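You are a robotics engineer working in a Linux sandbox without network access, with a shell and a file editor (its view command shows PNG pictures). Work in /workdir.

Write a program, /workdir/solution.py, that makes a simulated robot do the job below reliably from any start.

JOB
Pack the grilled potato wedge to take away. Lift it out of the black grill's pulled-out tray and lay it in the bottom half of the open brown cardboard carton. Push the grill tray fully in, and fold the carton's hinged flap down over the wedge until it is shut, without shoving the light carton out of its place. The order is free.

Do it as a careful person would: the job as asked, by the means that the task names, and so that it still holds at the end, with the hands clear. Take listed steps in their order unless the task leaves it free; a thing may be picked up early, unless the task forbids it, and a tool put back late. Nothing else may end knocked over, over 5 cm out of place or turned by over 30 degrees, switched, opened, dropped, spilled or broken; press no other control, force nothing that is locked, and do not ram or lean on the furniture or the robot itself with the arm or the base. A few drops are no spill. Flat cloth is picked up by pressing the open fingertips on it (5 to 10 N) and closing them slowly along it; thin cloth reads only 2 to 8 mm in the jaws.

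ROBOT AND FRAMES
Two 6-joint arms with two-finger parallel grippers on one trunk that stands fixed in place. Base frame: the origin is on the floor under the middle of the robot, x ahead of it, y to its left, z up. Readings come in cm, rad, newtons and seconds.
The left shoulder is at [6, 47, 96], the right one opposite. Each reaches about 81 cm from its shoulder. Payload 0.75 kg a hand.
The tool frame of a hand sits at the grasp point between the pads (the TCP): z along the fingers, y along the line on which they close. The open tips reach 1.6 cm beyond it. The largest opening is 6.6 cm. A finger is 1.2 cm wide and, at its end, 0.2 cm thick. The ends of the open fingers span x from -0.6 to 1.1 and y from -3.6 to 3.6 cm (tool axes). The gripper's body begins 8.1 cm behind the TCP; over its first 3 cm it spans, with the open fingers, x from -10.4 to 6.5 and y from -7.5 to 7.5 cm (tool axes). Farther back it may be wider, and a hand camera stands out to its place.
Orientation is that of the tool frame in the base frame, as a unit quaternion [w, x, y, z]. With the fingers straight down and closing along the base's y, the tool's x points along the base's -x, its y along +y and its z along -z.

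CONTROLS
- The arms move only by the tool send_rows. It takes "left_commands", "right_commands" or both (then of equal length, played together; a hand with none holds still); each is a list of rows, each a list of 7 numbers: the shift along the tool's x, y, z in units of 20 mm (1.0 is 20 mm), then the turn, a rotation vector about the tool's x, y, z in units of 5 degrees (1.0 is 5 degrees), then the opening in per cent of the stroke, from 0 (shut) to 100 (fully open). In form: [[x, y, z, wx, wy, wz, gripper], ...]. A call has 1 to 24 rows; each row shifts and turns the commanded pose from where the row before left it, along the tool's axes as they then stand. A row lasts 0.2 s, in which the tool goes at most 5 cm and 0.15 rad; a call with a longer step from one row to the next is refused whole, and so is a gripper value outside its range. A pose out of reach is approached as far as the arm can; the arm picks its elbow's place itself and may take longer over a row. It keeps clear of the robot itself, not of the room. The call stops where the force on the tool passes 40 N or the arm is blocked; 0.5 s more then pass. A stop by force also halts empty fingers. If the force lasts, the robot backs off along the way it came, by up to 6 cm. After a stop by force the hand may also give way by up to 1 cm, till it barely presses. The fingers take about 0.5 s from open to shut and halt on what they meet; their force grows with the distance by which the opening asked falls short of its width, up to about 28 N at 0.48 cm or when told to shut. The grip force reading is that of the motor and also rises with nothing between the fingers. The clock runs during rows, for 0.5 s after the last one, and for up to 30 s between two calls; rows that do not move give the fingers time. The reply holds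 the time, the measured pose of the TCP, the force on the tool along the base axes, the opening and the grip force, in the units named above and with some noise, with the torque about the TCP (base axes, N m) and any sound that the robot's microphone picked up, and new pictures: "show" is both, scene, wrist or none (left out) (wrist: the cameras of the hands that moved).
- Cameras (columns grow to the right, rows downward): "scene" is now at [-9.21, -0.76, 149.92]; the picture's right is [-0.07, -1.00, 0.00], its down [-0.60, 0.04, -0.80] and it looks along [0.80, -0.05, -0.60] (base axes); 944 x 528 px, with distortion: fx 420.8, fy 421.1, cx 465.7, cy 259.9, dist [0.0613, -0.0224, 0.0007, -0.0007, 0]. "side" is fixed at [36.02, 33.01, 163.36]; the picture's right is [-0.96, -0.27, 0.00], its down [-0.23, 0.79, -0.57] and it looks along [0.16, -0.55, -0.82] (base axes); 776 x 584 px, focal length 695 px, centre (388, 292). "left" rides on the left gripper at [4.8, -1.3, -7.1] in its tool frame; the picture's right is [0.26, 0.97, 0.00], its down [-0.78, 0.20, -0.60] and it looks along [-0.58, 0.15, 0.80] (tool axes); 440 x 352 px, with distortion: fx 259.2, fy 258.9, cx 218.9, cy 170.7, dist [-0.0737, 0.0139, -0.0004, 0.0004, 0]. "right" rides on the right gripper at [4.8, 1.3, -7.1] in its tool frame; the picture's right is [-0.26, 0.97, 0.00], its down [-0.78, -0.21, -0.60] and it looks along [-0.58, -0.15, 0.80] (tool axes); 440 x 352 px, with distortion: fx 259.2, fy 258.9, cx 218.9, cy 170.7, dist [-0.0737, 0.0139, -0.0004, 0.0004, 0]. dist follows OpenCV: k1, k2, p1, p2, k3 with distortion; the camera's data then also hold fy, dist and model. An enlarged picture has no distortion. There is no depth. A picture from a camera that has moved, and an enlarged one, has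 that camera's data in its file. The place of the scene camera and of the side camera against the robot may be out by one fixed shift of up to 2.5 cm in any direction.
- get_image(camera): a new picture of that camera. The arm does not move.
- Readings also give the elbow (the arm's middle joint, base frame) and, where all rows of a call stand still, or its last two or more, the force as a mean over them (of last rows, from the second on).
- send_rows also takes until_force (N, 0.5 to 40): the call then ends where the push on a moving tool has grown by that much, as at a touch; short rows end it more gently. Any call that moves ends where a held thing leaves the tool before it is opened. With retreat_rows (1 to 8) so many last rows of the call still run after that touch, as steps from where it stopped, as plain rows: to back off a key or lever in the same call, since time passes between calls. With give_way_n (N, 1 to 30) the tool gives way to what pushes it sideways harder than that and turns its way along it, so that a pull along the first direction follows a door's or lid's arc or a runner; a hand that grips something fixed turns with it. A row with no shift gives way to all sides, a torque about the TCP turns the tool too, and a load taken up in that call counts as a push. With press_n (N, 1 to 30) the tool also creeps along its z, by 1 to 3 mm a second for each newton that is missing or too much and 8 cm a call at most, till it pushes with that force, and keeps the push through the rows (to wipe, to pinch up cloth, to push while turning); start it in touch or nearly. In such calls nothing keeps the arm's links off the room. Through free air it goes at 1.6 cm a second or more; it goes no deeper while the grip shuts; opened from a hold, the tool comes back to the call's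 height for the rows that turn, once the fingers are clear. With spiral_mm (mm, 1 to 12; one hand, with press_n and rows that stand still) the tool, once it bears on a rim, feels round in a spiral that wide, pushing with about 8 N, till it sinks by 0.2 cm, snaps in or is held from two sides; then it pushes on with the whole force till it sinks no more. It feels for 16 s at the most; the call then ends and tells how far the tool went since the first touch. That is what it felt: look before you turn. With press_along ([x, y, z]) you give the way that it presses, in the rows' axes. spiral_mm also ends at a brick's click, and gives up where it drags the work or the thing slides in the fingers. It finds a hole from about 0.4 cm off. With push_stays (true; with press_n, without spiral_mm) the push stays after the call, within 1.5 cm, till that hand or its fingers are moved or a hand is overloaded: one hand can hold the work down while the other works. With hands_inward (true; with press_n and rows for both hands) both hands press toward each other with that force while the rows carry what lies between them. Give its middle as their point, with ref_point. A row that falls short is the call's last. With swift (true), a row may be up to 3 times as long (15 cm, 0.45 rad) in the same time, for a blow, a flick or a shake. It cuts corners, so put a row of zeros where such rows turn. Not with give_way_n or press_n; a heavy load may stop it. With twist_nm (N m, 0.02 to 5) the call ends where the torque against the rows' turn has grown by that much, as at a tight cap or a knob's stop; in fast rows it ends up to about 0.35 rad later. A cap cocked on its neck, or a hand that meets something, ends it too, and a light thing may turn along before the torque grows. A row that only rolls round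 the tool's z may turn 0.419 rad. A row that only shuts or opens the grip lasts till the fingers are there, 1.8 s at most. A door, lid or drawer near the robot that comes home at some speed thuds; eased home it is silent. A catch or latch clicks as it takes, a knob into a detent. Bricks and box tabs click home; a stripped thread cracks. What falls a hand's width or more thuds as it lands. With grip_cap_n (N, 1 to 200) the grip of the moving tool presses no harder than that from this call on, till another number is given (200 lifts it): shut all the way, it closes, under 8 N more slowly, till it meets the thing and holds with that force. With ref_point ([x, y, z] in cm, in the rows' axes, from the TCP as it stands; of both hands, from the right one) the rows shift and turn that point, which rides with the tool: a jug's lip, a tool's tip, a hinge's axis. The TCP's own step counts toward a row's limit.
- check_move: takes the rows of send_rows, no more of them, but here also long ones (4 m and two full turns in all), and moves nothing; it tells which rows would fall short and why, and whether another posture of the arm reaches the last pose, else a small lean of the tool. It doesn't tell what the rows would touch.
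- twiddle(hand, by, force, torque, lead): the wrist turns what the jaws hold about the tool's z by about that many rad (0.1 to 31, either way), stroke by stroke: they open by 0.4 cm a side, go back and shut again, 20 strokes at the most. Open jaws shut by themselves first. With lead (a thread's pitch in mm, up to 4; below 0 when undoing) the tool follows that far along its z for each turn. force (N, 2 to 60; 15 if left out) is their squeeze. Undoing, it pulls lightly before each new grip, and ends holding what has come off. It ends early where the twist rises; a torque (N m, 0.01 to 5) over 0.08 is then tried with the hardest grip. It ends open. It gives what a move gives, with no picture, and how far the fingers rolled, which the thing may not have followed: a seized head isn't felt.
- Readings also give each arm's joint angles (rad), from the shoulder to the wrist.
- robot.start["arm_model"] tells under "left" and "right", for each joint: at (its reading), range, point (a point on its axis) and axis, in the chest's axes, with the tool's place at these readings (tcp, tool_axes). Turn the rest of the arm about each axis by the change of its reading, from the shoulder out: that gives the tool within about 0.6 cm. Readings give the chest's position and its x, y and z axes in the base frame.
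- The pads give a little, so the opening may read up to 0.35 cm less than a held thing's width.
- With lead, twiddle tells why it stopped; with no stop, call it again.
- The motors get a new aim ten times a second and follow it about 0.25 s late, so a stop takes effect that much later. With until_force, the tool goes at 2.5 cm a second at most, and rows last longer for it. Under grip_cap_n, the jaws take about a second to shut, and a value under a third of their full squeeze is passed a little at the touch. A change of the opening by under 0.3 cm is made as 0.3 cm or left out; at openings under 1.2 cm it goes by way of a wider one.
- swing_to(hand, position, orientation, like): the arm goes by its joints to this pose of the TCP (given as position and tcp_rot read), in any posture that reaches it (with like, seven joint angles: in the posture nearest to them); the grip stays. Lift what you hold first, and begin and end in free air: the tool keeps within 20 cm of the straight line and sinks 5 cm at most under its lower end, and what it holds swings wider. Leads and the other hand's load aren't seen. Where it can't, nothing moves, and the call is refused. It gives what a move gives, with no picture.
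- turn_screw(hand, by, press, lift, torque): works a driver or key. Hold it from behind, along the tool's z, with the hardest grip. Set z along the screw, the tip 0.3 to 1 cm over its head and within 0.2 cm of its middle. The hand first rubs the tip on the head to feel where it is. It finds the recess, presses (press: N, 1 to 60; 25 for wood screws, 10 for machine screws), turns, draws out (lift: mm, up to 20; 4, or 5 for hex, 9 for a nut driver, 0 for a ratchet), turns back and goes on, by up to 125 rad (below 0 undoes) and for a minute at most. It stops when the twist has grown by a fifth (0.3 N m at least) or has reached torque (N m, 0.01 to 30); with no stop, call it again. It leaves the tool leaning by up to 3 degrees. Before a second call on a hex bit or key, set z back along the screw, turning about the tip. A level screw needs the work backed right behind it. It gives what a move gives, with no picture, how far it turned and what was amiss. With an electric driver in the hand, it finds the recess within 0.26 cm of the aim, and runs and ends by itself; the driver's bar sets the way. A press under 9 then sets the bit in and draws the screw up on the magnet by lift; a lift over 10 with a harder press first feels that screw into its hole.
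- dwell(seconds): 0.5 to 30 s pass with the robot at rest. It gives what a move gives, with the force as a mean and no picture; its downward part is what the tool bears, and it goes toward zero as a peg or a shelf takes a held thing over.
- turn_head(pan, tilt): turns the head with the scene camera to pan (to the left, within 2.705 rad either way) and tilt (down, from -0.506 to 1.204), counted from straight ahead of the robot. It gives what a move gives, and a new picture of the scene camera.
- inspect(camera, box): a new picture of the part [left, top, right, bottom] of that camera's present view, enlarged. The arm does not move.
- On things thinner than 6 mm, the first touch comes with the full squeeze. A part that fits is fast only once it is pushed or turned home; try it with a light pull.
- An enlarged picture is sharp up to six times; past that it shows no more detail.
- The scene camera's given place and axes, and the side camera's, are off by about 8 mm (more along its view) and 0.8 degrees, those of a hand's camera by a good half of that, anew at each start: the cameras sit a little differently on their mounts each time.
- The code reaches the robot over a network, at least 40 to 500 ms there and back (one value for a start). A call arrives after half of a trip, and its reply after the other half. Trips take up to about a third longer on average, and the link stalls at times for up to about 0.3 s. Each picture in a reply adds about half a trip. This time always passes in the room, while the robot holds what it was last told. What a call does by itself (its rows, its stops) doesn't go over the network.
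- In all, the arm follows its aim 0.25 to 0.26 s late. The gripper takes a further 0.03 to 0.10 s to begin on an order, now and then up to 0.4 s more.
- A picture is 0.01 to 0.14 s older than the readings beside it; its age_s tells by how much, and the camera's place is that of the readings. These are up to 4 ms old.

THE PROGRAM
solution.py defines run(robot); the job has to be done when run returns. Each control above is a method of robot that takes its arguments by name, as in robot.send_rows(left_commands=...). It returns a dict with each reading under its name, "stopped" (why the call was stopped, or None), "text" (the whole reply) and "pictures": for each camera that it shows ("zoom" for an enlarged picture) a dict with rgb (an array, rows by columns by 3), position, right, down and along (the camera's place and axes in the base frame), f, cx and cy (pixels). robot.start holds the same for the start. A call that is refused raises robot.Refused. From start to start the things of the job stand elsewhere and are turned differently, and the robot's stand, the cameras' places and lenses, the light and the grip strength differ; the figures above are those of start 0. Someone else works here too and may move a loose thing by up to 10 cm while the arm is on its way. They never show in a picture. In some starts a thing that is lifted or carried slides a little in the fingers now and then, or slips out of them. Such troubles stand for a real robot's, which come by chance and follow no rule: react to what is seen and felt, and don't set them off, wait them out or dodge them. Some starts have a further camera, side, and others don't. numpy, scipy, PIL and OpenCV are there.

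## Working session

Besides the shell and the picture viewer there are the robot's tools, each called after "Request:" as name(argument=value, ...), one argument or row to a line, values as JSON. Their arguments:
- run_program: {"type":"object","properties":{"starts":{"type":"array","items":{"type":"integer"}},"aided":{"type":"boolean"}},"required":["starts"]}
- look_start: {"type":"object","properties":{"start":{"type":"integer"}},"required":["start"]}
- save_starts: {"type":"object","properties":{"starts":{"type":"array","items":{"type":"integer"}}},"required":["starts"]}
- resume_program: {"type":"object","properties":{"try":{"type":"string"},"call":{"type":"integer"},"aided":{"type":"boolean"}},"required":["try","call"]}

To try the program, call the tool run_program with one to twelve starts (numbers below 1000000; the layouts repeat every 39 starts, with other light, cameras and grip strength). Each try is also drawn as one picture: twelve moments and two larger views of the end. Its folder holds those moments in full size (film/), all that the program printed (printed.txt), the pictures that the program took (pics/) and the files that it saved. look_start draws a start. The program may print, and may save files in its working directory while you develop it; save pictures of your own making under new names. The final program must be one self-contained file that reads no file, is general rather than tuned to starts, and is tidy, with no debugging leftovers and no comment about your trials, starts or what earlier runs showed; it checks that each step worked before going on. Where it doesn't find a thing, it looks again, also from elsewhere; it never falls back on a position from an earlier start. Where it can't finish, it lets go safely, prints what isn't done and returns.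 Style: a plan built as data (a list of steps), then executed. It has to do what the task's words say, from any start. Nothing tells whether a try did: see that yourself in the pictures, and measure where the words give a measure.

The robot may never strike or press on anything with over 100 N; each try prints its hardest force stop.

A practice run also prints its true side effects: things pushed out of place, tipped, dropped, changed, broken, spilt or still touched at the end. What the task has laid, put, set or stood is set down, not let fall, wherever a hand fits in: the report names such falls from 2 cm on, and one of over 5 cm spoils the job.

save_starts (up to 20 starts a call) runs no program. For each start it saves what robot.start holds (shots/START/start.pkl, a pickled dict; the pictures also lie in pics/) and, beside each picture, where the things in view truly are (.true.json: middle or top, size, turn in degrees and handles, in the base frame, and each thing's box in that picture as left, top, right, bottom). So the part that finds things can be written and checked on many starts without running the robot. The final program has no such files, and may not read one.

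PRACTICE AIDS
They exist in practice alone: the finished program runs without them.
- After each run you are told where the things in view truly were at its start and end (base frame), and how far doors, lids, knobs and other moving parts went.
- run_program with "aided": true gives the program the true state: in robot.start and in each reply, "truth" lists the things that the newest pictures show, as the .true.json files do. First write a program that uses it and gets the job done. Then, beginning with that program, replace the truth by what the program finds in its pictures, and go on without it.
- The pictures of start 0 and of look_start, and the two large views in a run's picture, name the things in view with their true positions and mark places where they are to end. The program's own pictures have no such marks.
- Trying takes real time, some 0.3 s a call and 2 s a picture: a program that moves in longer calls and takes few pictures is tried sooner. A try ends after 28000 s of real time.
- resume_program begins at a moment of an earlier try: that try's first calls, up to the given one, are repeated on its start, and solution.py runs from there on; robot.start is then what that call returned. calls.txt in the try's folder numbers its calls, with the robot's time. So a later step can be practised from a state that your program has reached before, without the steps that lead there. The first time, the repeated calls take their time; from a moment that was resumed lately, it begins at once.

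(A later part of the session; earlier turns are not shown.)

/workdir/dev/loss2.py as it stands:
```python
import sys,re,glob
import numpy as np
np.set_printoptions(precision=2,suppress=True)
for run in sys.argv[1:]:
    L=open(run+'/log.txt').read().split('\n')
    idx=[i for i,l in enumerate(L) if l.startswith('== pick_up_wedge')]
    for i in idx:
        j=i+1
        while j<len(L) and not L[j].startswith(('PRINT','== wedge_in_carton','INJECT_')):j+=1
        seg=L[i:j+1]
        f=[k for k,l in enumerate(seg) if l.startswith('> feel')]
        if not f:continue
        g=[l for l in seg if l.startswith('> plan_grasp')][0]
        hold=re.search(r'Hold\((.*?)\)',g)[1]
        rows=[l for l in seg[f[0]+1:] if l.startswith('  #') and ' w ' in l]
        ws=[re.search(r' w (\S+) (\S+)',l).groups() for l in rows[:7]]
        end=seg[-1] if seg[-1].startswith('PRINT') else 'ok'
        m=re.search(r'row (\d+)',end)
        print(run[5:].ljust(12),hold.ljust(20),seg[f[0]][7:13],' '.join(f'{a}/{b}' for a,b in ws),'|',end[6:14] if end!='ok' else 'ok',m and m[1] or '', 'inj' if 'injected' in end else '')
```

Request:
run_program(
  starts=[0,7,9,10,12,13,14,15,16,19],
  aided=true,
)

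```text
start 0: the program ran to its end; ended at 473 s after 293 calls; force stops 0; side effects: burger box was pushed out of place; picture: runs/047_start0/film.png
truly, at the start (base frame, cm): potato wedge middle [56.2, -23.2, 82.7], turned 135.0 degrees; burger box top [49.1, 3.9, 80.2], turned -72.0 degrees; grill tray middle [50.2, -35.2, 82.2], slid to 17.0 (shut 0.0, open 19.0); burger box lid middle [59.8, 7.5, 89.0], turned to 110.2 degrees (shut 0.0, open 165.0); burger box middle [49.1, 3.9, 81.8], turned -72.0 degrees; white cheese piece middle [48.0, 20.0, 81.5], turned -90.0 degrees
truly, at the end (base frame, cm): potato wedge middle [45.3, 1.5, 81.0], turned -157.0 degrees; burger box top [45.5, 0.2, 80.2], turned -65.0 degrees; grill tray middle [67.2, -34.0, 82.2], slid to 0.0 (shut 0.0, open 19.0); burger box lid middle [57.8, 6.0, 85.0], turned to 148.5 degrees (shut 0.0, open 165.0); glass plate middle [53.0, 77.0, 96.7], turned -90.0 degrees; white cheese piece middle [48.0, 20.0, 81.5], turned -90.0 degrees
truly, parts that move: grill tray slides from 0 (shut) to 190 (open) mm: 170 at the start, -0 to 170 on the way, 0 at the end; burger box lid turns from 0 (shut) to 165 (open) degrees: 110.2 at the start, 110.2 to 148.5 on the way, 148.5 at the end; waffle iron lid turns from 0 (shut) to 84 (open) degrees: -0 at the start, -0 to -0 on the way, -0 at the end; olive tongs arm turns from 0 (shut) to 7 (open) degrees: -0 at the start, -0 to -0 on the way, -0 at the end
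0 {'rim1.5'}
landed [ 4.  10.9  0.4] yaw -69
lay wedge in carton: injected drop
lift wedge out: right arm was stopped: stopped in row 8 (right hand): held thi
lift wedge out: right arm was stopped: stopped in row 4 (right hand): held thi
fold flap shut: carton is no longer where it was seen
fold flap shut: carton is no longer where it was seen
fold flap shut: neither hand can get behind flap
fold flap shut: neither hand can get behind flap
Not done: fold flap shut

start 7: the program ran to its end; ended at 541 s after 410 calls; force stops 0; side effects: none; picture: runs/047_start7/film.png
truly, at the start (base frame, cm): potato wedge middle [35.8, -20.8, 82.7], turned -135.0 degrees; burger box top [30.4, -6.2, 80.2], turned 19.0 degrees; grill tray middle [35.2, -35.2, 82.2], slid to 17.0 (shut 0.0, open 19.0); burger box lid middle [26.7, 4.4, 89.0], turned to 110.2 degrees (shut 0.0, open 165.0); mince toast middle [38.0, 77.0, 97.8], turned -20.0 degrees; glass plate middle [38.0, 77.0, 96.7], turned -90.0 degrees; baking tray middle [48.5, 77.5, 96.2], turned 0.0 degrees; party grill middle [56.5, -34.0, 84.6], turned -86.0 degrees; tongs middle [57.1, 77.9, 97.5], turned -20.0 degrees; food box middle [57.8, 78.5, 98.9], turned 0.0 degrees; burger box middle [30.4, -6.2, 81.8], turned 19.0 degrees; olive tongs middle [61.6, 20.4, 90.7], turned -85.0 degrees; tongs arm middle [59.1, 79.6, 97.4], turned to -0.0 degrees (shut 0.0, open 15.0); white cheese piece middle [33.0, 20.0, 81.5], turned -90.0 degrees; olive tongs arm middle [59.7, 18.5, 88.8], turned to -0.0 degrees (shut 0.0, open 7.0); pail lid middle [60.8, 13.4, 95.9], turned -90.0 degrees
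truly, at the end (base frame, cm): potato wedge middle [29.4, -5.8, 81.0], turned -41.0 degrees; burger box top [30.1, -6.7, 80.2], turned 19.0 degrees; grill tray middle [52.2, -34.0, 82.2], slid to 0.0 (shut 0.0, open 19.0); burger box lid middle [30.1, -6.8, 86.2], turned to -0.0 degrees (shut 0.0, open 165.0); mince toast middle [38.0, 77.0, 97.8], turned -20.0 degrees; glass plate middle [38.0, 77.0, 96.7], turned -90.0 degrees; baking tray middle [48.5, 77.5, 96.2], turned 0.0 degrees; party grill middle [56.5, -34.0, 84.6], turned -86.0 degrees; white cheese piece middle [33.0, 20.0, 81.5], turned -90.0 degrees; olive tongs middle [61.6, 20.4, 90.7], turned -85.0 degrees; tongs middle [57.1, 77.9, 97.5], turned -20.0 degrees
truly, parts that move: grill tray slides from 0 (shut) to 190 (open) mm: 170 at the start, -0 to 170 on the way, 0 at the end; burger box lid turns from 0 (shut) to 165 (open) degrees: 110.2 at the start, -0 to 113.1 on the way, -0 at the end; tongs arm turns from 0 (shut) to 15 (open) degrees: -0 at the start, -0 to -0 on the way, -0 at the end; olive tongs arm turns from 0 (shut) to 7 (open) degrees: -0 at the start, -0 to -0 on the way, -0 at the end; grill switch turns from -26 (shut) to 26 (open) degrees: -26 at the start, -26 to -26 on the way, -26 at the end; waffle iron lid turns from 0 (shut) to 84 (open) degrees: -0 at the start, -0 to -0 on the way, -0 at the end
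7 {'rim1.0'}
landed [8.  1.4 0.4] yaw -68
lay wedge in carton: injected drop
find wedge and make room round it: wedge lies otherwise than it first seemed
find wedge and make room round it: its check failed
lift wedge out: wedge is no longer where it was seen
find wedge and make room round it: there is no room for fingers between wedge 
lift wedge out: right arm was stopped: stopped in row 8 (right hand): held thi
Done: wedge is in carton, tray is in and flap is shut.

start 9: the program ran to its end; ended at 692 s after 409 calls; force stops 0; side effects: potato wedge was dropped, not set down; potato wedge was let fall 10 cm into its place; picture: runs/047_start9/film.png
truly, at the start (base frame, cm): potato wedge middle [43.3, -26.5, 82.7], turned 167.0 degrees; burger box top [35.4, 6.9, 80.2], turned 145.0 degrees; grill tray middle [35.2, -35.2, 82.2], slid to 17.0 (shut 0.0, open 19.0); burger box lid middle [29.0, -2.4, 89.0], turned to 110.2 degrees (shut 0.0, open 165.0); burger box middle [35.4, 6.9, 81.8], turned 145.0 degrees; party grill middle [56.5, -34.0, 84.6], turned -86.0 degrees; white cheese piece middle [33.0, 20.0, 81.5], turned -90.0 degrees; pail lid middle [60.8, 13.4, 95.9], turned -90.0 degrees; waffle iron lid middle [58.2, -3.5, 86.5], turned to -0.0 degrees (shut 0.0, open 84.0); olive tongs arm middle [59.7, 18.5, 88.8], turned to -0.0 degrees (shut 0.0, open 7.0); olive tongs middle [61.6, 20.4, 90.7], turned -85.0 degrees; waffle iron middle [57.8, -3.5, 83.0], turned -90.0 degrees; olives pail middle [61.0, 16.8, 87.5], turned -28.0 degrees
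truly, at the end (base frame, cm): potato wedge middle [38.5, -2.1, 80.6], turned -129.0 degrees; burger box top [35.4, 6.9, 80.2], turned 146.0 degrees; grill tray middle [52.2, -34.1, 82.2], slid to 0.0 (shut 0.0, open 19.0); burger box lid middle [29.0, -2.4, 89.0], turned to 110.3 degrees (shut 0.0, open 165.0); baking tray middle [48.5, 77.5, 96.2], turned 0.0 degrees; party grill middle [56.5, -34.0, 84.6], turned -86.0 degrees; white cheese piece middle [33.0, 20.0, 81.5], turned -90.0 degrees; olive tongs middle [61.6, 20.4, 90.7], turned -85.0 degrees; tongs middle [57.2, 77.9, 97.5], turned -20.0 degrees
truly, parts that move: grill tray slides from 0 (shut) to 190 (open) mm: 170 at the start, -0 to 170.4 on the way, 0 at the end; burger box lid turns from 0 (shut) to 165 (open) degrees: 110.2 at the start, 110.2 to 110.3 on the way, 110.3 at the end; waffle iron lid turns from 0 (shut) to 84 (open) degrees: -0 at the start, -0 to -0 on the way, -0 at the end; olive tongs arm turns from 0 (shut) to 7 (open) degrees: -0 at the start, -0 to -0 on the way, -0 at the end
9 {'rim2'}
landed [-5.7 -7.6  0.4] yaw 175
lay wedge in carton: injected drop
find wedge and make room round it: there is no room for fingers round wedge
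find wedge and make room round it: there is no room for fingers between wedge 
find wedge and make room round it: there is no room for fingers round wedge
find wedge and make room round it: there is no room for fingers between wedge 
find wedge and make room round it: there is no room for fingers round wedge
find wedge and make room round it: there is no room for fingers between wedge 
find wedge and make room round it: there is no room for fingers round wedge
find wedge and make room round it: there is no room for fingers between wedge 
find wedge and make room round it: there is no room for fingers round wedge
find wedge and make room round it: there is no room for fingers between wedge 
find wedge and make room round it: there is no room for fingers round wedge
find wedge and make room round it: there is no room for fingers between wedge 
find wedge and make room round it: there is no room for fingers round wedge
find wedge and make room round it: there is no room for fingers between wedge 
Not done: find wedge and make room round it; fold flap shut; lay wedge in

start 10: the program ran to its end; ended at 569 s after 444 calls; force stops 0; side effects: none; picture: runs/047_start10/film.png
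truly, at the start (base frame, cm): potato wedge middle [37.8, -24.9, 82.7], turned 143.0 degrees; burger box top [28.1, -9.0, 80.2], turned 16.0 degrees; grill tray middle [35.2, -35.2, 82.2], slid to 17.0 (shut 0.0, open 19.0); burger box lid middle [25.0, 1.8, 89.0], turned to 110.2 degrees (shut 0.0, open 165.0); mince toast middle [38.0, 77.0, 97.8], turned -20.0 degrees; glass plate middle [38.0, 77.0, 96.7], turned -90.0 degrees; baking tray middle [48.5, 77.5, 96.2], turned 0.0 degrees; tongs middle [57.1, 77.9, 97.5], turned -20.0 degrees; white cheese piece middle [33.0, 20.0, 81.5], turned -90.0 degrees; olive tongs middle [61.6, 20.4, 90.7], turned -85.0 degrees; food box middle [57.8, 78.5, 98.9], turned 0.0 degrees; olive tongs arm middle [59.7, 18.5, 88.8], turned to -0.0 degrees (shut 0.0, open 7.0); tongs arm middle [59.1, 79.6, 97.4], turned to -0.0 degrees (shut 0.0, open 15.0); pail lid middle [60.8, 13.4, 95.9], turned -90.0 degrees; olives pail middle [61.0, 16.8, 87.5], turned -28.0 degrees; pail handle middle [27.4, 76.5, 75.2], turned to -0.0 degrees (shut 0.0, open 234.0)
truly, at the end (base frame, cm): potato wedge middle [28.2, -10.5, 80.8], turned -180.0 degrees; burger box top [28.3, -9.0, 80.2], turned 16.0 degrees; grill tray middle [52.2, -34.0, 82.2], slid to 0.0 (shut 0.0, open 19.0); burger box lid middle [28.3, -9.1, 86.2], turned to -0.0 degrees (shut 0.0, open 165.0); mince toast middle [38.0, 77.0, 97.8], turned -20.0 degrees; glass plate middle [38.0, 77.0, 96.7], turned -90.0 degrees; baking tray middle [48.5, 77.5, 96.2], turned 0.0 degrees; white cheese piece middle [33.0, 20.0, 81.5], turned -90.0 degrees; party grill middle [56.5, -34.0, 84.6], turned -86.0 degrees; olive tongs middle [61.6, 20.4, 90.7], turned -85.0 degrees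; tongs middle [57.1, 77.9, 97.5], turned -20.0 degrees; olive tongs arm middle [59.7, 18.5, 88.8], turned to -0.0 degrees (shut 0.0, open 7.0); pail lid middle [60.8, 13.4, 95.9], turned -90.0 degrees
truly, parts that move: grill tray slides from 0 (shut) to 190 (open) mm: 170 at the start, -0 to 170 on the way, 0 at the end; burger box lid turns from 0 (shut) to 165 (open) degrees: 110.2 at the start, -0 to 110.8 on the way, -0 at the end; olive tongs arm turns from 0 (shut) to 7 (open) degrees: -0 at the start, -0 to -0 on the way, -0 at the end; tongs arm turns from 0 (shut) to 15 (open) degrees: -0 at the start, -0 to -0 on the way, -0 at the end; pail handle turns from 0 (shut) to 234 (open) degrees: -0 at the start, -0 to -0 on the way, -0 at the end; waffle iron lid turns from 0 (shut) to 84 (open) degrees: -0 at the start, -0 to -0 on the way, -0 at the end
10 {'rim0.8'}
lift wedge out: right arm was stopped: stopped in row 10 (right hand): held th
lay wedge in carton: right arm was stopped: stopped in row 7 (right hand): the
find wedge and make room round it: wedge lies otherwise than it first seemed
find wedge and make room round it: there is no room for fingers between wedge 
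find wedge and make room round it: fingers closed without wedge
find wedge and make room round it: there is no room for fingers between wedge 
find wedge and make room round it: wedge is no longer where it was seen
find wedge and make room round it: there is no room for fingers between wedge 
find wedge and make room round it: wedge is no longer where it was seen
find wedge and make room round it: there is no room for fingers between wedge 
Done: wedge is in carton, tray is in and flap is shut.

start 12: the program ran to its end; ended at 529 s after 370 calls; force stops 0; side effects: none; picture: runs/047_start12/film.png
truly, at the start (base frame, cm): potato wedge middle [40.0, -30.5, 82.7], turned 57.0 degrees; burger box top [30.4, 3.8, 80.2], turned -97.0 degrees; grill tray middle [35.2, -35.2, 82.2], slid to 17.0 (shut 0.0, open 19.0); burger box lid middle [41.6, 2.4, 89.0], turned to 110.2 degrees (shut 0.0, open 165.0); burger box middle [30.4, 3.8, 81.8], turned -97.0 degrees; white cheese piece middle [33.0, 20.0, 81.5], turned -90.0 degrees; party grill middle [56.5, -34.0, 84.6], turned -86.0 degrees; pail lid middle [60.8, 13.4, 95.9], turned -90.0 degrees; waffle iron lid middle [58.2, -3.5, 86.5], turned to -0.0 degrees (shut 0.0, open 84.0); olive tongs arm middle [59.7, 18.5, 88.8], turned to -0.0 degrees (shut 0.0, open 7.0); waffle iron middle [57.8, -3.5, 83.0], turned -90.0 degrees; olive tongs middle [61.6, 20.4, 90.7], turned -85.0 degrees; olives pail middle [61.0, 16.8, 87.5], turned -28.0 degrees
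truly, at the end (base frame, cm): potato wedge middle [30.5, 4.0, 81.1], turned 135.0 degrees; grill tray middle [52.2, -34.0, 82.2], slid to 0.0 (shut 0.0, open 19.0); burger box lid middle [30.4, 3.9, 86.2], turned to -0.0 degrees (shut 0.0, open 165.0); mince toast middle [38.0, 77.0, 97.8], turned -20.0 degrees; glass plate middle [38.0, 77.0, 96.7], turned -90.0 degrees; baking tray middle [48.5, 77.5, 96.2], turned 0.0 degrees; white cheese piece middle [33.0, 20.0, 81.5], turned -90.0 degrees; party grill middle [56.5, -34.0, 84.6], turned -86.0 degrees; olive tongs middle [61.6, 20.4, 90.7], turned -85.0 degrees; tongs middle [57.1, 77.9, 97.5], turned -20.0 degrees; olive tongs arm middle [59.7, 18.5, 88.8], turned to -0.0 degrees (shut 0.0, open 7.0); food box middle [57.8, 78.5, 98.9], turned 0.0 degrees; pail lid middle [60.8, 13.4, 95.9], turned -90.0 degrees
truly, parts that move: grill tray slides from 0 (shut) to 190 (open) mm: 170 at the start, -0 to 170 on the way, 0 at the end; burger box lid turns from 0 (shut) to 165 (open) degrees: 110.2 at the start, -0 to 110.9 on the way, -0 at the end; waffle iron lid turns from 0 (shut) to 84 (open) degrees: -0 at the start, -0 to -0 on the way, -0 at the end; olive tongs arm turns from 0 (shut) to 7 (open) degrees: -0 at the start, -0 to -0 on the way, -0 at the end
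12 {'rim1.2'}
lay wedge in carton: right arm was stopped: stopped in row 9 (right hand): the
find wedge and make room round it: fingertips did not come to rest beside wedg
find wedge and make room round it: fingers closed without wedge
find wedge and make room round it: fingers closed without wedge
lift wedge out: fingers closed without wedge
lift wedge out: fingers closed without wedge
lift wedge out: fingers closed without wedge
find wedge and make room round it: fingers closed without wedge
find wedge and make room round it: right arm was stopped: stopped in row 12 (right
free hands: right arm was stopped: stopped in row 3 (right hand): held thing l
Done: wedge is in carton, tray is in and flap is shut.

start 13: the program ran to its end; ended at 341 s after 217 calls; force stops 0; side effects: potato wedge was let fall 5 cm into its place; picture: runs/047_start13/film.png
truly, at the start (base frame, cm): potato wedge middle [34.5, -42.0, 82.7], turned 54.0 degrees; burger box top [31.9, -10.7, 80.2], turned -41.0 degrees; grill tray middle [35.2, -40.2, 82.2], slid to 17.0 (shut 0.0, open 19.0); burger box lid middle [39.2, -2.1, 89.0], turned to 110.2 degrees (shut 0.0, open 165.0); mince toast middle [38.0, 72.0, 97.8], turned -20.0 degrees; glass plate middle [38.0, 72.0, 96.7], turned -90.0 degrees; baking tray middle [48.5, 72.5, 96.2], turned 0.0 degrees; party grill middle [56.5, -39.0, 84.6], turned -86.0 degrees; tongs middle [57.2, 72.9, 97.5], turned -20.0 degrees; food box middle [57.8, 73.5, 98.9], turned 0.0 degrees; tongs arm middle [59.2, 74.5, 97.4], turned to -0.0 degrees (shut 0.0, open 15.0); burger box middle [31.9, -10.7, 81.8], turned -41.0 degrees; olive tongs middle [61.6, 15.4, 90.7], turned -85.0 degrees; white cheese piece middle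 [33.0, 15.0, 81.5], turned -90.0 degrees; pail handle middle [27.4, 71.5, 75.2], turned to -0.0 degrees (shut 0.0, open 234.0); olive tongs arm middle [59.7, 13.5, 88.8], turned to -0.0 degrees (shut 0.0, open 7.0)
truly, at the end (base frame, cm): potato wedge middle [33.0, -14.7, 81.0], turned 73.0 degrees; burger box top [31.8, -10.8, 80.2], turned -41.0 degrees; grill tray middle [52.2, -39.1, 82.2], slid to 0.0 (shut 0.0, open 19.0); burger box lid middle [31.8, -10.9, 86.2], turned to -0.0 degrees (shut 0.0, open 165.0); baking tray middle [48.5, 72.5, 96.2], turned 0.0 degrees; party grill middle [56.5, -39.0, 84.6], turned -86.0 degrees; tongs middle [57.2, 72.9, 97.5], turned -20.0 degrees; food box middle [57.8, 73.5, 98.9], turned 0.0 degrees
truly, parts that move: grill tray slides from 0 (shut) to 190 (open) mm: 170 at the start, -0 to 170.9 on the way, 0 at the end; burger box lid turns from 0 (shut) to 165 (open) degrees: 110.2 at the start, -0 to 111.7 on the way, -0 at the end; tongs arm turns from 0 (shut) to 15 (open) degrees: -0 at the start, -0 to -0 on the way, -0 at the end; pail handle turns from 0 (shut) to 234 (open) degrees: -0 at the start, -0 to -0 on the way, -0 at the end; olive tongs arm turns from 0 (shut) to 7 (open) degrees: -0 at the start, -0 to -0 on the way, -0 at the end; grill switch turns from -26 (shut) to 26 (open) degrees: -26 at the start, -26 to -26 on the way, -26 at the end; waffle iron lid turns from 0 (shut) to 84 (open) degrees: -0 at the start, -0 to -0 on the way, -0 at the end
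13 {'rim2.5'}
landed [8.5 9.3 3.6] yaw -144
lay wedge in carton: injected drop
lift wedge out: right arm was stopped: stopped in row 8 (right hand): held thi
lay wedge in carton: right arm was stopped: stopped in row 8 (right hand): the
Done: wedge is in carton, tray is in and flap is shut.

start 14: the program ran to its end; ended at 289 s after 195 calls; force stops 0; side effects: none; picture: runs/047_start14/film.png
truly, at the start (base frame, cm): potato wedge middle [47.7, -21.6, 82.7], turned 15.0 degrees; burger box top [36.8, -2.1, 80.2], turned -118.0 degrees; grill tray middle [40.2, -35.2, 82.2], slid to 17.0 (shut 0.0, open 19.0); burger box lid middle [46.7, -7.4, 89.0], turned to 110.2 degrees (shut 0.0, open 165.0); burger box middle [36.8, -2.1, 81.8], turned -118.0 degrees; white cheese piece middle [38.0, 20.0, 81.5], turned -90.0 degrees; party grill middle [61.5, -34.0, 84.6], turned -86.0 degrees; pail lid middle [65.8, 13.4, 95.9], turned -90.0 degrees; waffle iron lid middle [63.2, -3.5, 86.5], turned to -0.0 degrees (shut 0.0, open 84.0); waffle iron middle [62.8, -3.5, 83.0], turned -90.0 degrees; olive tongs arm middle [64.7, 18.5, 88.8], turned to -0.0 degrees (shut 0.0, open 7.0)
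truly, at the end (base frame, cm): potato wedge middle [37.2, -3.6, 81.1], turned 31.0 degrees; burger box top [36.8, -1.8, 80.2], turned -118.0 degrees; grill tray middle [57.2, -34.1, 82.2], slid to 0.0 (shut 0.0, open 19.0); burger box lid middle [36.7, -1.7, 86.2], turned to -0.0 degrees (shut 0.0, open 165.0); mince toast middle [43.0, 77.0, 97.8], turned -20.0 degrees; glass plate middle [43.0, 77.0, 96.7], turned -90.0 degrees; white cheese piece middle [38.0, 20.0, 81.5], turned -90.0 degrees; capers jar middle [54.8, 77.0, 136.4], turned 10.0 degrees; baking tray middle [53.5, 77.5, 96.2], turned 0.0 degrees; party grill middle [61.5, -34.0, 84.6], turned -86.0 degrees; grill switch middle [66.9, -54.7, 84.5], turned to -26.0 degrees (shut -26.0, open 26.0)
truly, parts that move: grill tray slides from 0 (shut) to 190 (open) mm: 170 at the start, -0 to 170 on the way, 0 at the end; burger box lid turns from 0 (shut) to 165 (open) degrees: 110.2 at the start, -0 to 110.8 on the way, -0 at the end; waffle iron lid turns from 0 (shut) to 84 (open) degrees: -0 at the start, -0 to -0 on the way, -0 at the end; olive tongs arm turns from 0 (shut) to 7 (open) degrees: -0 at the start, -0 to -0 on the way, -0 at the end; grill switch turns from -26 (shut) to 26 (open) degrees: -26 at the start, -26 to -26 on the way, -26 at the end
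14 {'rim0.6'}
lay wedge in carton: right arm was stopped: stopped in row 5 (right hand): the
Done: wedge is in carton, tray is in and flap is shut.

start 15: the program ran to its end; ended at 970 s after 787 calls; force stops 0; side effects: none; picture: runs/047_start15/film.png
truly, at the start (base frame, cm): potato wedge middle [54.8, -31.2, 82.7], turned -165.0 degrees; burger box top [43.5, 4.6, 80.2], turned -81.0 degrees; grill tray middle [50.2, -35.2, 82.2], slid to 17.0 (shut 0.0, open 19.0); burger box lid middle [54.6, 6.4, 89.0], turned to 110.2 degrees (shut 0.0, open 165.0); burger box middle [43.5, 4.6, 81.8], turned -81.0 degrees; white cheese piece middle [48.0, 20.0, 81.5], turned -90.0 degrees; party grill middle [71.5, -34.0, 84.6], turned -86.0 degrees
truly, at the end (base frame, cm): potato wedge middle [44.0, 4.7, 81.1], turned 97.0 degrees; burger box top [43.6, 4.3, 80.2], turned -82.0 degrees; grill tray middle [67.2, -34.1, 82.2], slid to 0.0 (shut 0.0, open 19.0); burger box lid middle [43.6, 4.3, 86.2], turned to -0.0 degrees (shut 0.0, open 165.0); mince toast middle [53.0, 77.0, 97.8], turned -20.0 degrees; glass plate middle [53.0, 77.0, 96.7], turned -90.0 degrees; white cheese piece middle [48.0, 20.0, 81.5], turned -90.0 degrees
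truly, parts that move: grill tray slides from 0 (shut) to 190 (open) mm: 170 at the start, -0 to 170 on the way, 0 at the end; burger box lid turns from 0 (shut) to 165 (open) degrees: 110.2 at the start, -0 to 110.4 on the way, -0 at the end; waffle iron lid turns from 0 (shut) to 84 (open) degrees: -0 at the start, -0 to -0 on the way, -0 at the end; olive tongs arm turns from 0 (shut) to 7 (open) degrees: -0 at the start, -0 to -0 on the way, -0 at the end
15 {'rim1.5'}
lay wedge in carton: right arm was stopped: stopped in row 4 (right hand): the
lift wedge out: right arm was stopped: stopped in row 7 (right hand): held thi
lay wedge in carton: right arm was stopped: stopped in row 6 (right hand): the
lay wedge in carton: right arm was stopped: stopped in row 6 (right hand): the
lift wedge out: right arm was stopped: stopped in row 6 (right hand): held thi
lay wedge in carton: right arm was stopped: stopped in row 8 (right hand): the
lay wedge in carton: right arm was stopped: stopped in row 7 (right hand): the
lift wedge out: right arm was stopped: stopped in row 4 (right hand): held thi
find wedge and make room round it: right arm was stopped: stopped in row 5 (right 
lay wedge in carton: right arm was stopped: stopped in row 4 (right hand): the
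lift wedge out: right arm was stopped: stopped in row 5 (right hand): held thi
lay wedge in carton: right arm was stopped: stopped in row 4 (right hand): the
lift wedge out: right arm was stopped: stopped in row 4 (right hand): held thi
lift wedge out: right arm was stopped: stopped in row 4 (right hand): held thi
lift wedge out: right arm was stopped: stopped in row 6 (right hand): held thi
lift wedge out: right arm was stopped: stopped in row 6 (right hand): held thi
lay wedge in carton: right arm was stopped: stopped in row 1 (right hand): the
lay wedge in carton: right arm was stopped: stopped in row 4 (right hand): the
Done: wedge is in carton, tray is in and flap is shut.

start 16: the program ran to its end; ended at 469 s after 344 calls; force stops 0; side effects: none; picture: runs/047_start16/film.png
truly, at the start (base frame, cm): potato wedge middle [34.6, -33.6, 82.7], turned -111.0 degrees; burger box top [36.5, 6.9, 80.2], turned -26.0 degrees; grill tray middle [40.2, -35.2, 82.2], slid to 17.0 (shut 0.0, open 19.0); burger box lid middle [41.4, 17.1, 89.0], turned to 110.2 degrees (shut 0.0, open 165.0); burger box middle [36.5, 6.9, 81.8], turned -26.0 degrees; white cheese piece middle [38.0, 20.0, 81.5], turned -90.0 degrees; pail lid middle [65.8, 13.4, 95.9], turned -90.0 degrees; waffle iron lid middle [63.2, -3.5, 86.5], turned to -0.0 degrees (shut 0.0, open 84.0); olive tongs arm middle [64.7, 18.5, 88.8], turned to -0.0 degrees (shut 0.0, open 7.0)
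truly, at the end (base frame, cm): potato wedge middle [37.1, 8.5, 81.0], turned -30.0 degrees; burger box top [36.4, 6.4, 80.2], turned -25.0 degrees; grill tray middle [57.2, -34.0, 82.2], slid to 0.0 (shut 0.0, open 19.0); burger box lid middle [36.3, 6.3, 86.2], turned to -0.0 degrees (shut 0.0, open 165.0); mince toast middle [43.0, 77.0, 97.8], turned -20.0 degrees; glass plate middle [43.0, 77.0, 96.7], turned -90.0 degrees; white cheese piece middle [38.0, 20.0, 81.5], turned -90.0 degrees; baking tray middle [53.5, 77.5, 96.2], turned 0.0 degrees; party grill middle [61.5, -34.0, 84.6], turned -86.0 degrees; grill switch middle [67.0, -54.7, 84.5], turned to -26.0 degrees (shut -26.0, open 26.0)
truly, parts that move: grill tray slides from 0 (shut) to 190 (open) mm: 170 at the start, -0 to 170 on the way, 0 at the end; burger box lid turns from 0 (shut) to 165 (open) degrees: 110.2 at the start, -0 to 113.2 on the way, -0 at the end; waffle iron lid turns from 0 (shut) to 84 (open) degrees: -0 at the start, -0 to -0 on the way, -0 at the end; olive tongs arm turns from 0 (shut) to 7 (open) degrees: -0 at the start, -0 to -0 on the way, -0 at the end; grill switch turns from -26 (shut) to 26 (open) degrees: -26 at the start, -26 to -26 on the way, -26 at the end
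16 {'rim1.0'}
landed [9.2 5.  0.4] yaw -55
lay wedge in carton: injected drop
find wedge and make room round it: wedge lies otherwise than it first seemed
lift wedge out: right arm was stopped: stopped in row 9 (right hand): held thi
lift wedge out: right arm was stopped: stopped in row 4 (right hand): held thi
Done: wedge is in carton, tray is in and flap is shut.

start 19: the program ran to its end; ended at 488 s after 335 calls; force stops 0; side effects: none; picture: runs/047_start19/film.png
truly, at the start (base frame, cm): potato wedge middle [40.9, -20.4, 82.7], turned -179.0 degrees; burger box top [35.3, -5.4, 80.2], turned 103.0 degrees; grill tray middle [40.2, -35.2, 82.2], slid to 17.0 (shut 0.0, open 19.0); burger box lid middle [24.3, -8.0, 89.0], turned to 110.2 degrees (shut 0.0, open 165.0); burger box middle [35.3, -5.4, 81.8], turned 103.0 degrees; white cheese piece middle [38.0, 20.0, 81.5], turned -90.0 degrees; party grill middle [61.5, -34.0, 84.6], turned -86.0 degrees; pail lid middle [65.8, 13.4, 95.9], turned -90.0 degrees; waffle iron lid middle [63.2, -3.5, 86.5], turned to -0.0 degrees (shut 0.0, open 84.0); waffle iron middle [62.8, -3.5, 83.0], turned -90.0 degrees; olive tongs arm middle [64.7, 18.5, 88.8], turned to -0.0 degrees (shut 0.0, open 7.0); olives pail middle [66.0, 16.8, 87.5], turned -28.0 degrees; olive tongs middle [66.6, 20.4, 90.7], turned -85.0 degrees
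truly, at the end (base frame, cm): potato wedge middle [35.4, -5.5, 81.1], turned -133.0 degrees; burger box top [35.6, -5.4, 80.2], turned 103.0 degrees; grill tray middle [57.2, -34.0, 82.2], slid to 0.0 (shut 0.0, open 19.0); burger box lid middle [35.6, -5.4, 86.2], turned to -0.0 degrees (shut 0.0, open 165.0); glass plate middle [43.0, 77.0, 96.7], turned -90.0 degrees; white cheese piece middle [38.0, 20.0, 81.5], turned -90.0 degrees; baking tray middle [53.5, 77.5, 96.2], turned 0.0 degrees
truly, parts that move: grill tray slides from 0 (shut) to 190 (open) mm: 170 at the start, -0 to 170.2 on the way, 0 at the end; burger box lid turns from 0 (shut) to 165 (open) degrees: 110.2 at the start, -0 to 110.5 on the way, -0 at the end; waffle iron lid turns from 0 (shut) to 84 (open) degrees: -0 at the start, -0 to -0 on the way, -0 at the end; olive tongs arm turns from 0 (shut) to 7 (open) degrees: -0 at the start, -0 to -0 on the way, -0 at the end; grill switch turns from -26 (shut) to 26 (open) degrees: -26 at the start, -26 to -26 on the way, -26 at the end
19 {'rim1.8'}
landed [-0.6 -8.7  0.5] yaw 178
lay wedge in carton: injected drop
find wedge and make room round it: right arm was stopped: stopped in row 4 (right 
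lift wedge out: wedge lies otherwise than it first seemed
Done: wedge is in carton, tray is in and flap is shut.
```

```bash
cd /workdir && sed -n '/== fold_flap/,$p' runs/047_start0/log.txt | sed -E 's/F \[[^]]*\]//' | cut -c1-200 | head -50; grep -m1 -A1 'calibrate' runs/047_start0/log.txt | cut -c1-200
```

```text
== fold_flap
  #261 inspect
> carton_stays True [0.3s]
> plan_folding right 0.0 inf [66.59 10.21 86.49 -2.82  0.18  1.37] [43.77  2.7  86.04 -2.82  0.18  1.37]
> plan_folding right 1.1 inf [66.59 10.21 86.49 -2.82  0.18  1.37] [56.65  6.94 94.37 -2.82  0.18  1.37]
> plan_folding left 0.0 20.44 [64.1  11.54 88.29 -2.82  0.54 -0.35] [43.19  4.66 85.74 -2.82  0.54 -0.35]
> plan_folding left 1.1 15.31 [63.97 11.71 88.23 -2.3   0.61 -0.59] [53.3   8.2  93.8  -2.3   0.61 -0.59]
  #262 398.3 l n2 [ 34.6   44.44 115.67]  w 6.59 0.0  
> plan_view [ 42.74  11.12 101.85  -0.7    0.23  -0.19] [0.0s]
  #263 401.0 l n9 [ 38.69  27.61 110.32]  w 6.59 0.0  
  #264 403.6 l n9 [ 43.18  11.69 104.52]  w 6.59 0.1  
  #265 inspect
> carton_stays True [0.2s]
  #266 405.4 l n1 [ 43.22  11.58 104.6 ]  w 6.59 0.1  
> sight_carton CartonFit(Carton([48.29  2.18 77.55], 3.46, 1.95), [ 0.04  0.01 -0.02], 0.53, 0.93) [0.5s]
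> calibrate left [-0.5   1.14 -0.59  1.26  1.54  0.52] [ 0.24 -0.5  -2.06]
> plan_folding left 1.1 15.74 [64.   11.7  88.2  -2.3   0.61 -0.59] [53.33  8.19 93.77 -2.3   0.61 -0.59]
  #267 412.3 l n2 [ 43.19  11.46 104.58]  w 0.0 21.5  
  #268 415.0 l n9 [ 54.18  11.89 101.53]  w 0.0 21.9  
  #269 417.4 l n8 [64.01 12.75 98.74]  w 0.0 22.4  
  #270 419.1 l n4 [64.35 12.39 91.44]  w 0.0 22.1   wedge.centre=[46.5, 2.5, 81.0] floor.top=[46.7, 1.3, 80.2] floor.yaw=-68.0 x lid.now=132.9
  #271 420.1 l n1 [64.25 12.62 91.2 ]  w 0.0 21.9   wedge.centre=[46.3, 2.3, 81.0] floor.top=[46.5, 1.1, 80.2] floor.yaw=-67.0 x lid.now=135.2
  #272 421.2 l n1 [64.31 12.7  91.53]  w 0.0 22.1  
  #273 inspect
> carton_stays False [0.3s]
PRINT fold the flap shut: the carton is no longer where it was seen
== fold_flap
  #274 inspect
> carton_stays False [0.2s]
  #275 turn_head
  #276 inspect
> search_carton CartonFit(Carton([46.29 -0.01 77.28], 3.54, 2.37), [-0. -0.  0.], 0.82, 0.94) [1.9s]
> search_carton CartonFit(Carton([46.41  0.04 77.3 ], 5.11, 0.84), [-0. -0.  0.], 0.39, 0.80) [1.9s]
> plan_folding right 0.0 inf [64.45  9.78 80.18 -2.74  0.07  1.38] [41.   -0.09 86.03 -2.74  0.07  1.38]
> plan_folding right 1.1 inf [64.45  9.78 80.18 -2.74  0.07  1.38] [53.5   5.17 94.37 -2.74  0.07  1.38]
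> plan_folding left 0.0 25.89 [62.56 11.61 82.88 -2.74  0.29 -0.69] [40.65  2.38 85.68 -2.74  0.29 -0.69]
> plan_folding left 1.1 20.09 [62.71 12.13 82.48  0.4   0.49 -1.15] [50.16  6.85 92.85  0.4   0.49 -1.15]
> plan_folding left 1.1 20.09 [62.71 12.13 82.48  0.4   0.49 -1.15] [50.16  6.85 92.85  0.4   0.49 -1.15]
  #277 434.6 l n2 [64.51 12.67 92.34]  w 0.0 21.5  
  #278 437.4 l n9 [ 64.18  13.23 107.82]  w 0.0 21.4  
  #279 440.3 l n10 [ 63.68  12.83 107.61]  w 0.0 22.2  
  #280 442.9 l n9 [ 63.33  13.13 107.65]  w 0.0 22.2  
  #281 445.6 l n9 [ 62.97  13.21 107.46]  w 0.0 22.0  
  #282 448.6 l n11 [63.25 13.17 85.41]  w 0.0 21.5   wedge.centre=[45.6, 1.7, 81.0] floor.top=[45.8, 0.4, 80.2] floor.yaw=-66.0 x lid.now=146.2
  #283 inspect x lid.now=146.3
> carton_stays False [0.3s]
PRINT fold the flap shut: the carton is no longer where it was seen
  #284 451.5 l n6 [60.86 18.1  90.81]  w 0.0 21.3   wedge.centre=[45.3, 1.5, 81.0] floor.top=[45.5, 0.2, 80.2] floor.yaw=-65.0 x lid.now=148.5
== fold_flap
  #285 inspect
> calibrate right [ 1.62 -0.78  1.47 -4.28 -3.65 -2.79] [-0.67 -0.58 -2.6 ]
    survey None carton Carton([48.94  2.8  77.28], 3.46, 1.94) grill Grill([ 58.52 -35.74  77.3 ], 0.065, 17.40)
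```

```bash
cd /workdir && python3 dev/loss2.py runs/047_start15 runs/047_start14 runs/047_start12 runs/047_start10 runs/047_start13| cut -c1-150; ls -d runs/*_start15 runs/*_start14 runs/*_start12; grep -A2 plan_carry runs/047_start15/log.txt | sed -E 's/F \[[^]]*\]//; s/stopped in (row [0-9]+).*/\1/' | cut -c1-170 | head -40
```

```text
047_start15  0.30, 0.21, 0.000    -0.22  1.33/3.5 1.3/3.5 1.3/3.5 1.3/3.9 0.03/0.2 | lay the  4 
047_start15  0.30, 0.26, 0.000    -0.006 1.28/3.4 0.0/22.5 | lift the 7 
047_start15  0.000, 0.23, -0.70   0.079  1.22/3.9 1.19/2.9 1.19/2.4 1.19/3.2 0.0/6.8 | lay the  6 
047_start15  0.000, 0.190, 0.000  0.042  1.36/3.9 1.36/3.8 1.36/3.4 1.36/4.1 0.0/25.9 | lay the  6 
047_start15  0.000, 0.29, 0.000   0.005  1.28/3.1 0.09/0.0 | lift the 6 
047_start15  0.000, 0.21, 0.000   0.059  1.36/3.7 1.36/3.6 1.36/3.4 1.36/3.2 0.0/26.2 | lay the  8 
047_start15  0.000, -0.26, 0.000  0.061  1.3/4.9 1.28/3.9 1.28/4.1 1.28/4.3 0.03/0.1 | lay the  7 
047_start15  0.000, 0.23, 1.30    0.160  1.28/3.8 0.0/0.0 | lift the 4 
047_start15  0.000, -0.190, 0.000 0.018  1.36/5.7 1.36/5.3 1.36/5.8 0.03/0.0 | lay the  4 
047_start15  0.000, 0.29, 0.000   -0.025 1.33/3.6 0.0/25.9 | lift the 5 
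047_start15  0.000, 0.21, 0.000   0.033  1.3/3.7 1.3/2.7 1.3/3.2 0.03/0.1 | lay the  4 
047_start15  0.000, 0.26, 0.70    -0.009 1.36/3.6 0.55/10.7 | lift the 4 
047_start15  0.000, 0.23, 0.70    -0.001 1.33/2.2 0.0/25.9 | lift the 4 
047_start15  0.000, 0.190, 0.70   0.041  1.42/4.2 0.0/0.0 | lift the 6 
047_start15  0.000, 0.29, 0.70    -0.067 1.36/2.9 0.0/0.1 | lift the 6 
047_start15  0.000, 0.21, 0.70    0.045  1.36/4.8 1.33/3.8 1.33/4.1 1.33/4.1 1.33/3.7 1.33/3.3 1.33/4.3 | lay the  1 
047_start14  0.000, -0.21, 0.000  -0.052 1.37/3.9 1.37/4.1 1.37/4.6 1.37/3.9 0.0/25.8 | lay the  5 
047_start14  0.000, 0.26, 0.000   0.051  1.37/4.8 1.37/4.7 1.37/4.2 1.37/4.5 1.37/4.7 1.37/4.5 1.37/4.5 | ok  
047_start12  0.30, -0.21, -0.70   -0.24  1.32/4.7 1.16/4.7 1.16/4.1 1.16/4.2 0.0/15.2 | lay the  9 
047_start12  0.150, -0.26, 1.30   -1.03  0.0/5.5 | lift the  
047_start12  0.150, -0.26, 1.30   -1.02  0.04/0.0 | lift the  
047_start12  0.30, -0.26, 1.30    -0.49  0.0/19.0 | lift the  
047_start12  0.000, -0.26, 0.000  0.089  1.32/3.1 1.32/3.5 1.32/2.9 1.32/3.6 1.32/3.1 1.32/3.9 1.32/2.4 | ok  
047_start10  0.000, 0.21, 0.000   -0.26  1.36/3.0 0.0/11.8 | lift the 10 
047_start10  0.000, -0.26, 0.000  0.013  1.34/2.6 1.23/4.0 1.23/3.7 1.23/4.4 0.0/9.8 | lay the  7 
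047_start10  0.000, 0.23, 0.000   -0.023 1.27/4.1 1.27/3.3 1.27/3.9 1.27/4.0 1.27/4.3 1.27/4.1 1.27/3.7 | ok  
047_start13  0.000, -0.21, 0.000  -0.51  1.38/5.0 1.38/4.6 1.38/4.9 1.38/4.5 1.38/4.4 3.97/0.0 0.0/0.0 | lay the   inj
047_start13  0.000, -0.26, 0.000  -0.26  1.31/3.5 0.0/2.8 | lift the 8 
047_start13  0.000, -0.23, 0.000  -0.011 1.38/3.2 1.38/3.4 1.38/3.3 1.38/3.1 0.0/25.1 | lay the  8 
runs/004_start12
runs/020_start12
runs/023_start14
runs/023_start15
runs/028_start14
runs/029_start14
runs/035_start12
runs/047_start12
runs/047_start14
runs/047_start15
> plan_carry 24 [ 55.64 -31.15  85.68   0.21   0.24   0.28] [ 50.16 -13.5   85.61   0.14   0.23   0.19] [44.7   4.5  85.67 -0.    0.3   0.21] end [44.96  4.91 81.22 -0.  
  #48 63.4 r n3 [ 54.27 -31.12  86.62]  w 1.3 3.9   wedge.centre=[53.9, -30.9, 85.2]
  #49 65.2 r n14 [ 52.72 -26.09  86.83]  w 0.03 0.2 row 4
--
> plan_carry 24 [ 54.77 -30.07  85.51   0.29  -0.05   0.22] [ 49.12 -11.88  85.74   0.33   0.12   0.42] [43.69  4.48 85.65  0.    0.2   0.23] end [44.    4.92 81.2   0.  
  #111 137.4 r n3 [ 53.53 -30.11  86.44]  w 1.19 3.2   wedge.centre=[53.8, -29.7, 85.2]
  #112 139.6 r n16 [ 50.25 -20.09  86.39]  w 0.0 6.8 row 6
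--
> plan_carry 24 [ 54.64 -26.88  85.48   0.22  -0.04   0.2 ] [ 49.68 -11.28  85.69   0.22   0.08   0.39] [44.52  4.79 86.05  0.26  0.24  0.26] end [44.64  4.96 81.6   0.26
  #145 177.4 r n3 [ 53.35 -26.94  86.34]  w 1.36 4.1   wedge.centre=[53.2, -26.8, 85.3]
  #146 179.7 r n15 [ 49.47 -15.29  86.47]  w 0.0 25.9 row 6
--
> plan_carry 24 [ 49.51 -23.07  85.5   -0.33   0.08   0.21] [47.32 -8.2  85.57 -0.56  0.19  0.25] [45.21  5.63 85.59 -0.79  0.29  0.29] end [45.27  5.72 81.14 -0.79  0.29
  #237 281.5 r n3 [ 48.22 -23.03  86.41]  w 1.36 3.2   wedge.centre=[48.3, -22.9, 85.3]
  #238 284.3 r n14 [46.08 -7.7  86.96]  w 0.0 26.2 row 8
--
> plan_carry 24 [ 48.1  -13.18  85.52   2.4    0.17   0.19] [46.03 -3.85 85.55  2.78  0.19  0.23] [43.95  4.68 85.64  3.14  0.2   0.26] end [44.1   4.9  81.19  3.14  0.2 
  #279 334.8 r n4 [ 46.69 -13.    86.55]  w 1.28 4.3   wedge.centre=[47.3, -13.3, 85.2]
  #280 337.3 r n10 [43.96  0.03 87.04]  w 0.03 0.1 row 7
--
> plan_carry 24 [46.35 -6.19 85.44  2.71  0.08  0.17] [45.31 -0.76 85.56  2.69  0.2   0.33] [44.65  5.7  85.55  2.62  0.19  0.34] end [44.91  6.06 81.1   2.62  0.19  0.34
  #439 540.8 r n4 [45.11 -5.92 86.42]  w 0.03 0.0 row 4
PRINT lay the wedge in the carton: the right arm was stopped: row 4
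--
> plan_carry 24 [46.85 -5.67 85.45 -0.14  0.03  0.21] [45.17 -0.28 85.56 -0.43  0.18  0.29] [45.24  5.65 85.55 -0.79  0.29  0.29] end [45.3   5.74 81.1  -0.79  0.29  0.29
  #516 632.0 r n4 [45.66 -5.35 86.38]  w 0.03 0.1 row 4
PRINT lay the wedge in the carton: the right arm was stopped: row 4
--
> plan_carry 24 [47.91 -4.91 85.46 -0.37  0.08  0.19] [41.95 -4.25 85.52 -0.76  0.15  0.26] [44.42  3.56 85.49 -1.31  0.15  0.25] end [44.74  3.98 81.04 -1.31  0.15  0.25
  #699 844.8 r n4 [46.56 -4.67 86.41]  w 1.33 4.1   wedge.centre=[45.8, -4.5, 85.3]
  #700 847.7 r n11 [43.09  3.98 86.78]  w 1.33 3.7   wedge.centre=[43.5, 4.7, 85.9]
--
> plan_carry 24 [44.47  3.5  85.46 -1.31  0.15  0.24] [43.3   1.42 85.5  -1.32  0.17  0.28] [44.51  3.63 85.47 -1.31  0.15  0.25] end [44.81  4.04 81.02 -1.31  0.15  0.25
  #708 858.0 r n5 [43.14  3.72 85.55]  w 0.03 0.1 row 4
PRINT lay the wedge in the carton: the right arm was stopped: row 4
```

View /workdir/runs/047_start0/film.png

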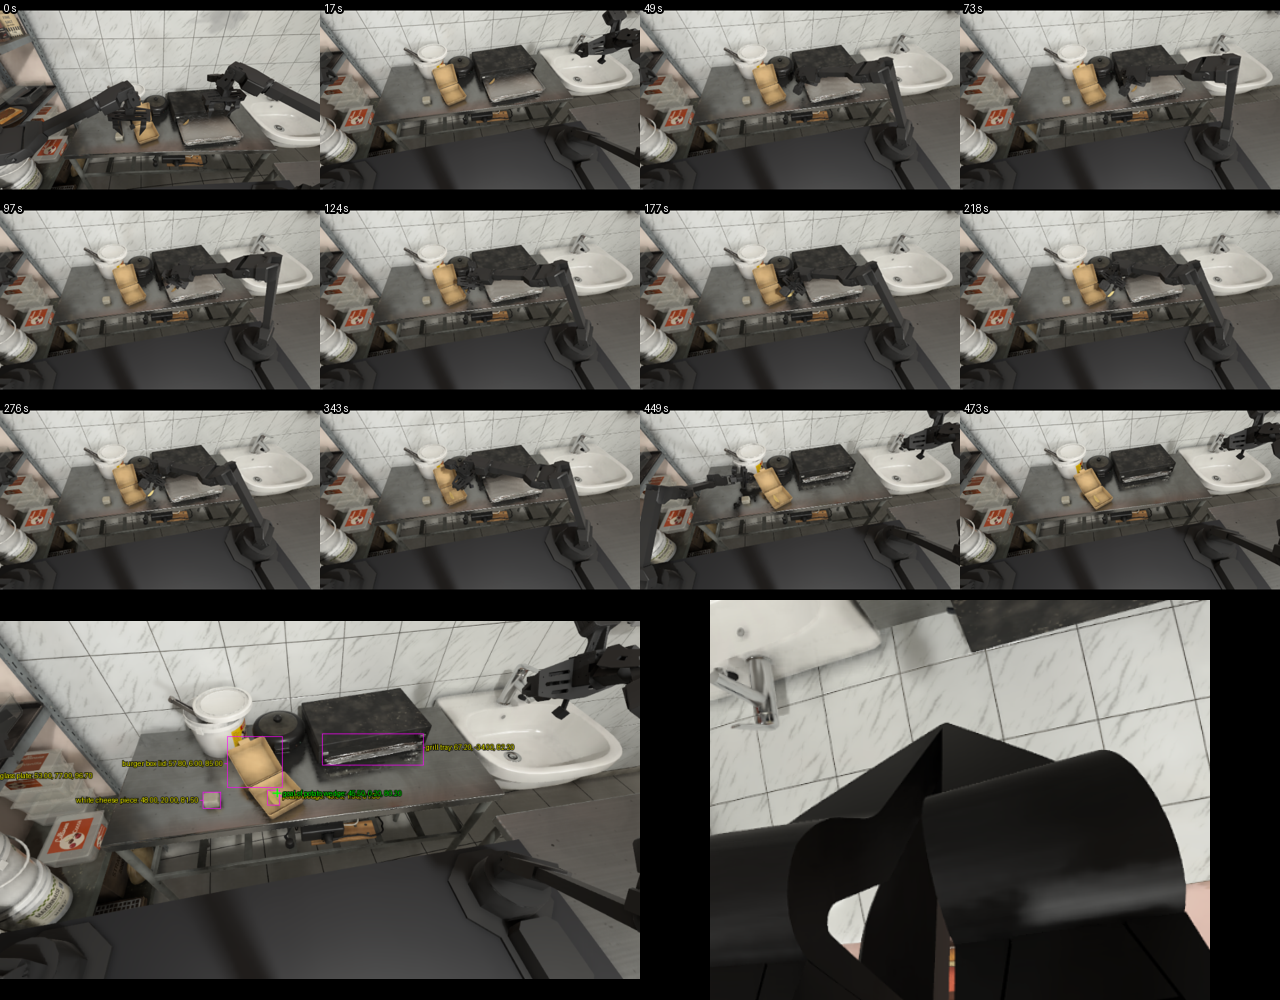

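```bash
cd /workdir && for r in $(seq -w 020 047); do n=$(ls -d runs/${r}_* 2>/dev/null| wc -l); [ $n = 0 ] && continue; echo -n "$r n=$n lay:"; for d in runs/${r}_*; do x=$(grep -iE '^lay.*stopped in row' $d/printed.txt | grep -oE 'row [0-9]+' | tr -d 'row ' | tr '\n' ','); [ -n "$x" ] && echo -n " ${d##*start}[$x]"; done; echo -n "  lift: "; cat runs/${r}_*/printed.txt | grep -ciE '^lift.*(stopped in row|check failed)'; done; python3 dev/loss2.py runs/023_start15 runs/023_start14 runs/028_start14 runs/029_start14 2>&1| cut -c1-140
```

```text
020 n=5 lay:  lift: 2
021 n=6 lay:  lift: 0
022 n=1 lay:  lift: 0
023 n=6 lay: 13[14,]  lift: 1
024 n=6 lay: 17[5,]  lift: 2
025 n=4 lay: 5[7,]  lift: 0
026 n=3 lay: 3[5,8,]  lift: 0
027 n=1 lay:  lift: 0
028 n=4 lay:  lift: 2
029 n=4 lay: 14[5,3,] 16[7,]  lift: 3
030 n=1 lay:  lift: 0
031 n=9 lay: 23[4,] 26[4,] 28[1,9,]  lift: 14
032 n=4 lay:  lift: 22
033 n=2 lay:  lift: 0
034 n=2 lay:  lift: 0
035 n=8 lay: 23[4,1,] 26[5,] 28[9,]  lift: 9
036 n=2 lay:  lift: 0
037 n=2 lay:  lift: 0
038 n=12 lay: 59[9,] 60[4,] 63[6,4,] 65[1,]  lift: 2
039 n=2 lay:  lift: 0
040 n=12 lay: 101[11,] 40[5,] 51[3,]  lift: 3
041 n=12 lay: 41[2,]  lift: 6
042 n=12 lay: 82[16,] 96[8,]  lift: 10
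043 n=8 lay: 11[5,19,] 3[7,] 4[5,]  lift: 1
044 n=1 lay:  lift: 1
045 n=1 lay:  lift: 0
046 n=1 lay:  lift: 0
047 n=10 lay: 10[7,] 12[9,] 13[8,] 14[5,] 15[4,6,6,8,7,4,4,1,4,]  lift: 15
023_start15  0.30, 0.21, 0.000    -0.106 1.33/4.1 1.3/3.4 1.3/3.3 1.3/3.4 1.3/3.1 1.3/3.1 1.3/3.6 | ok  
023_start14  0.000, -0.21, 0.000  -0.23  1.37/3.8 1.37/4.1 1.37/4.0 1.37/3.6 1.37/3.8 1.37/3.9 1.37/3.8 | ok  
028_start14  0.000, -0.21, 0.000  -0.058 1.37/6.4 1.37/6.1 1.37/5.8 1.37/6.9 1.37/6.0 4.0/0.2 0.0/0.0 | lay the   inj
029_start14  0.000, -0.21, 0.000  -0.057 1.37/5.6 1.37/5.8 1.37/6.2 1.37/5.7 1.37/5.7 3.96/0.0 0.0/0.0 | lay the   inj
029_start14  0.150, 0.26, 0.000   -0.066 1.37/5.5 0.0/16.1 | lift the 9 
029_start14  -0.150, 0.180, 0.000 0.044  1.55/2.4 1.55/2.9 1.55/2.3 1.55/2.4 0.0/0.0 | lay the  5 
029_start14  0.30, -0.23, 0.000   0.001  1.44/6.2 1.44/6.4 1.44/6.5 0.0/12.3 | lay the  3 
029_start14  0.150, 0.30, 0.000   -0.037 1.3/5.2 0.0/25.9 | lift the 8 
029_start14  0.150, 0.140, 0.000  0.006  1.55/4.8 0.0/18.3 | lift the 8 
029_start14  0.150, 0.21, 0.000   0.011  1.51/3.8 1.51/4.3 1.51/4.1 1.51/4.9 1.48/3.1 1.48/3.6 1.48/3.4 | ok  
```

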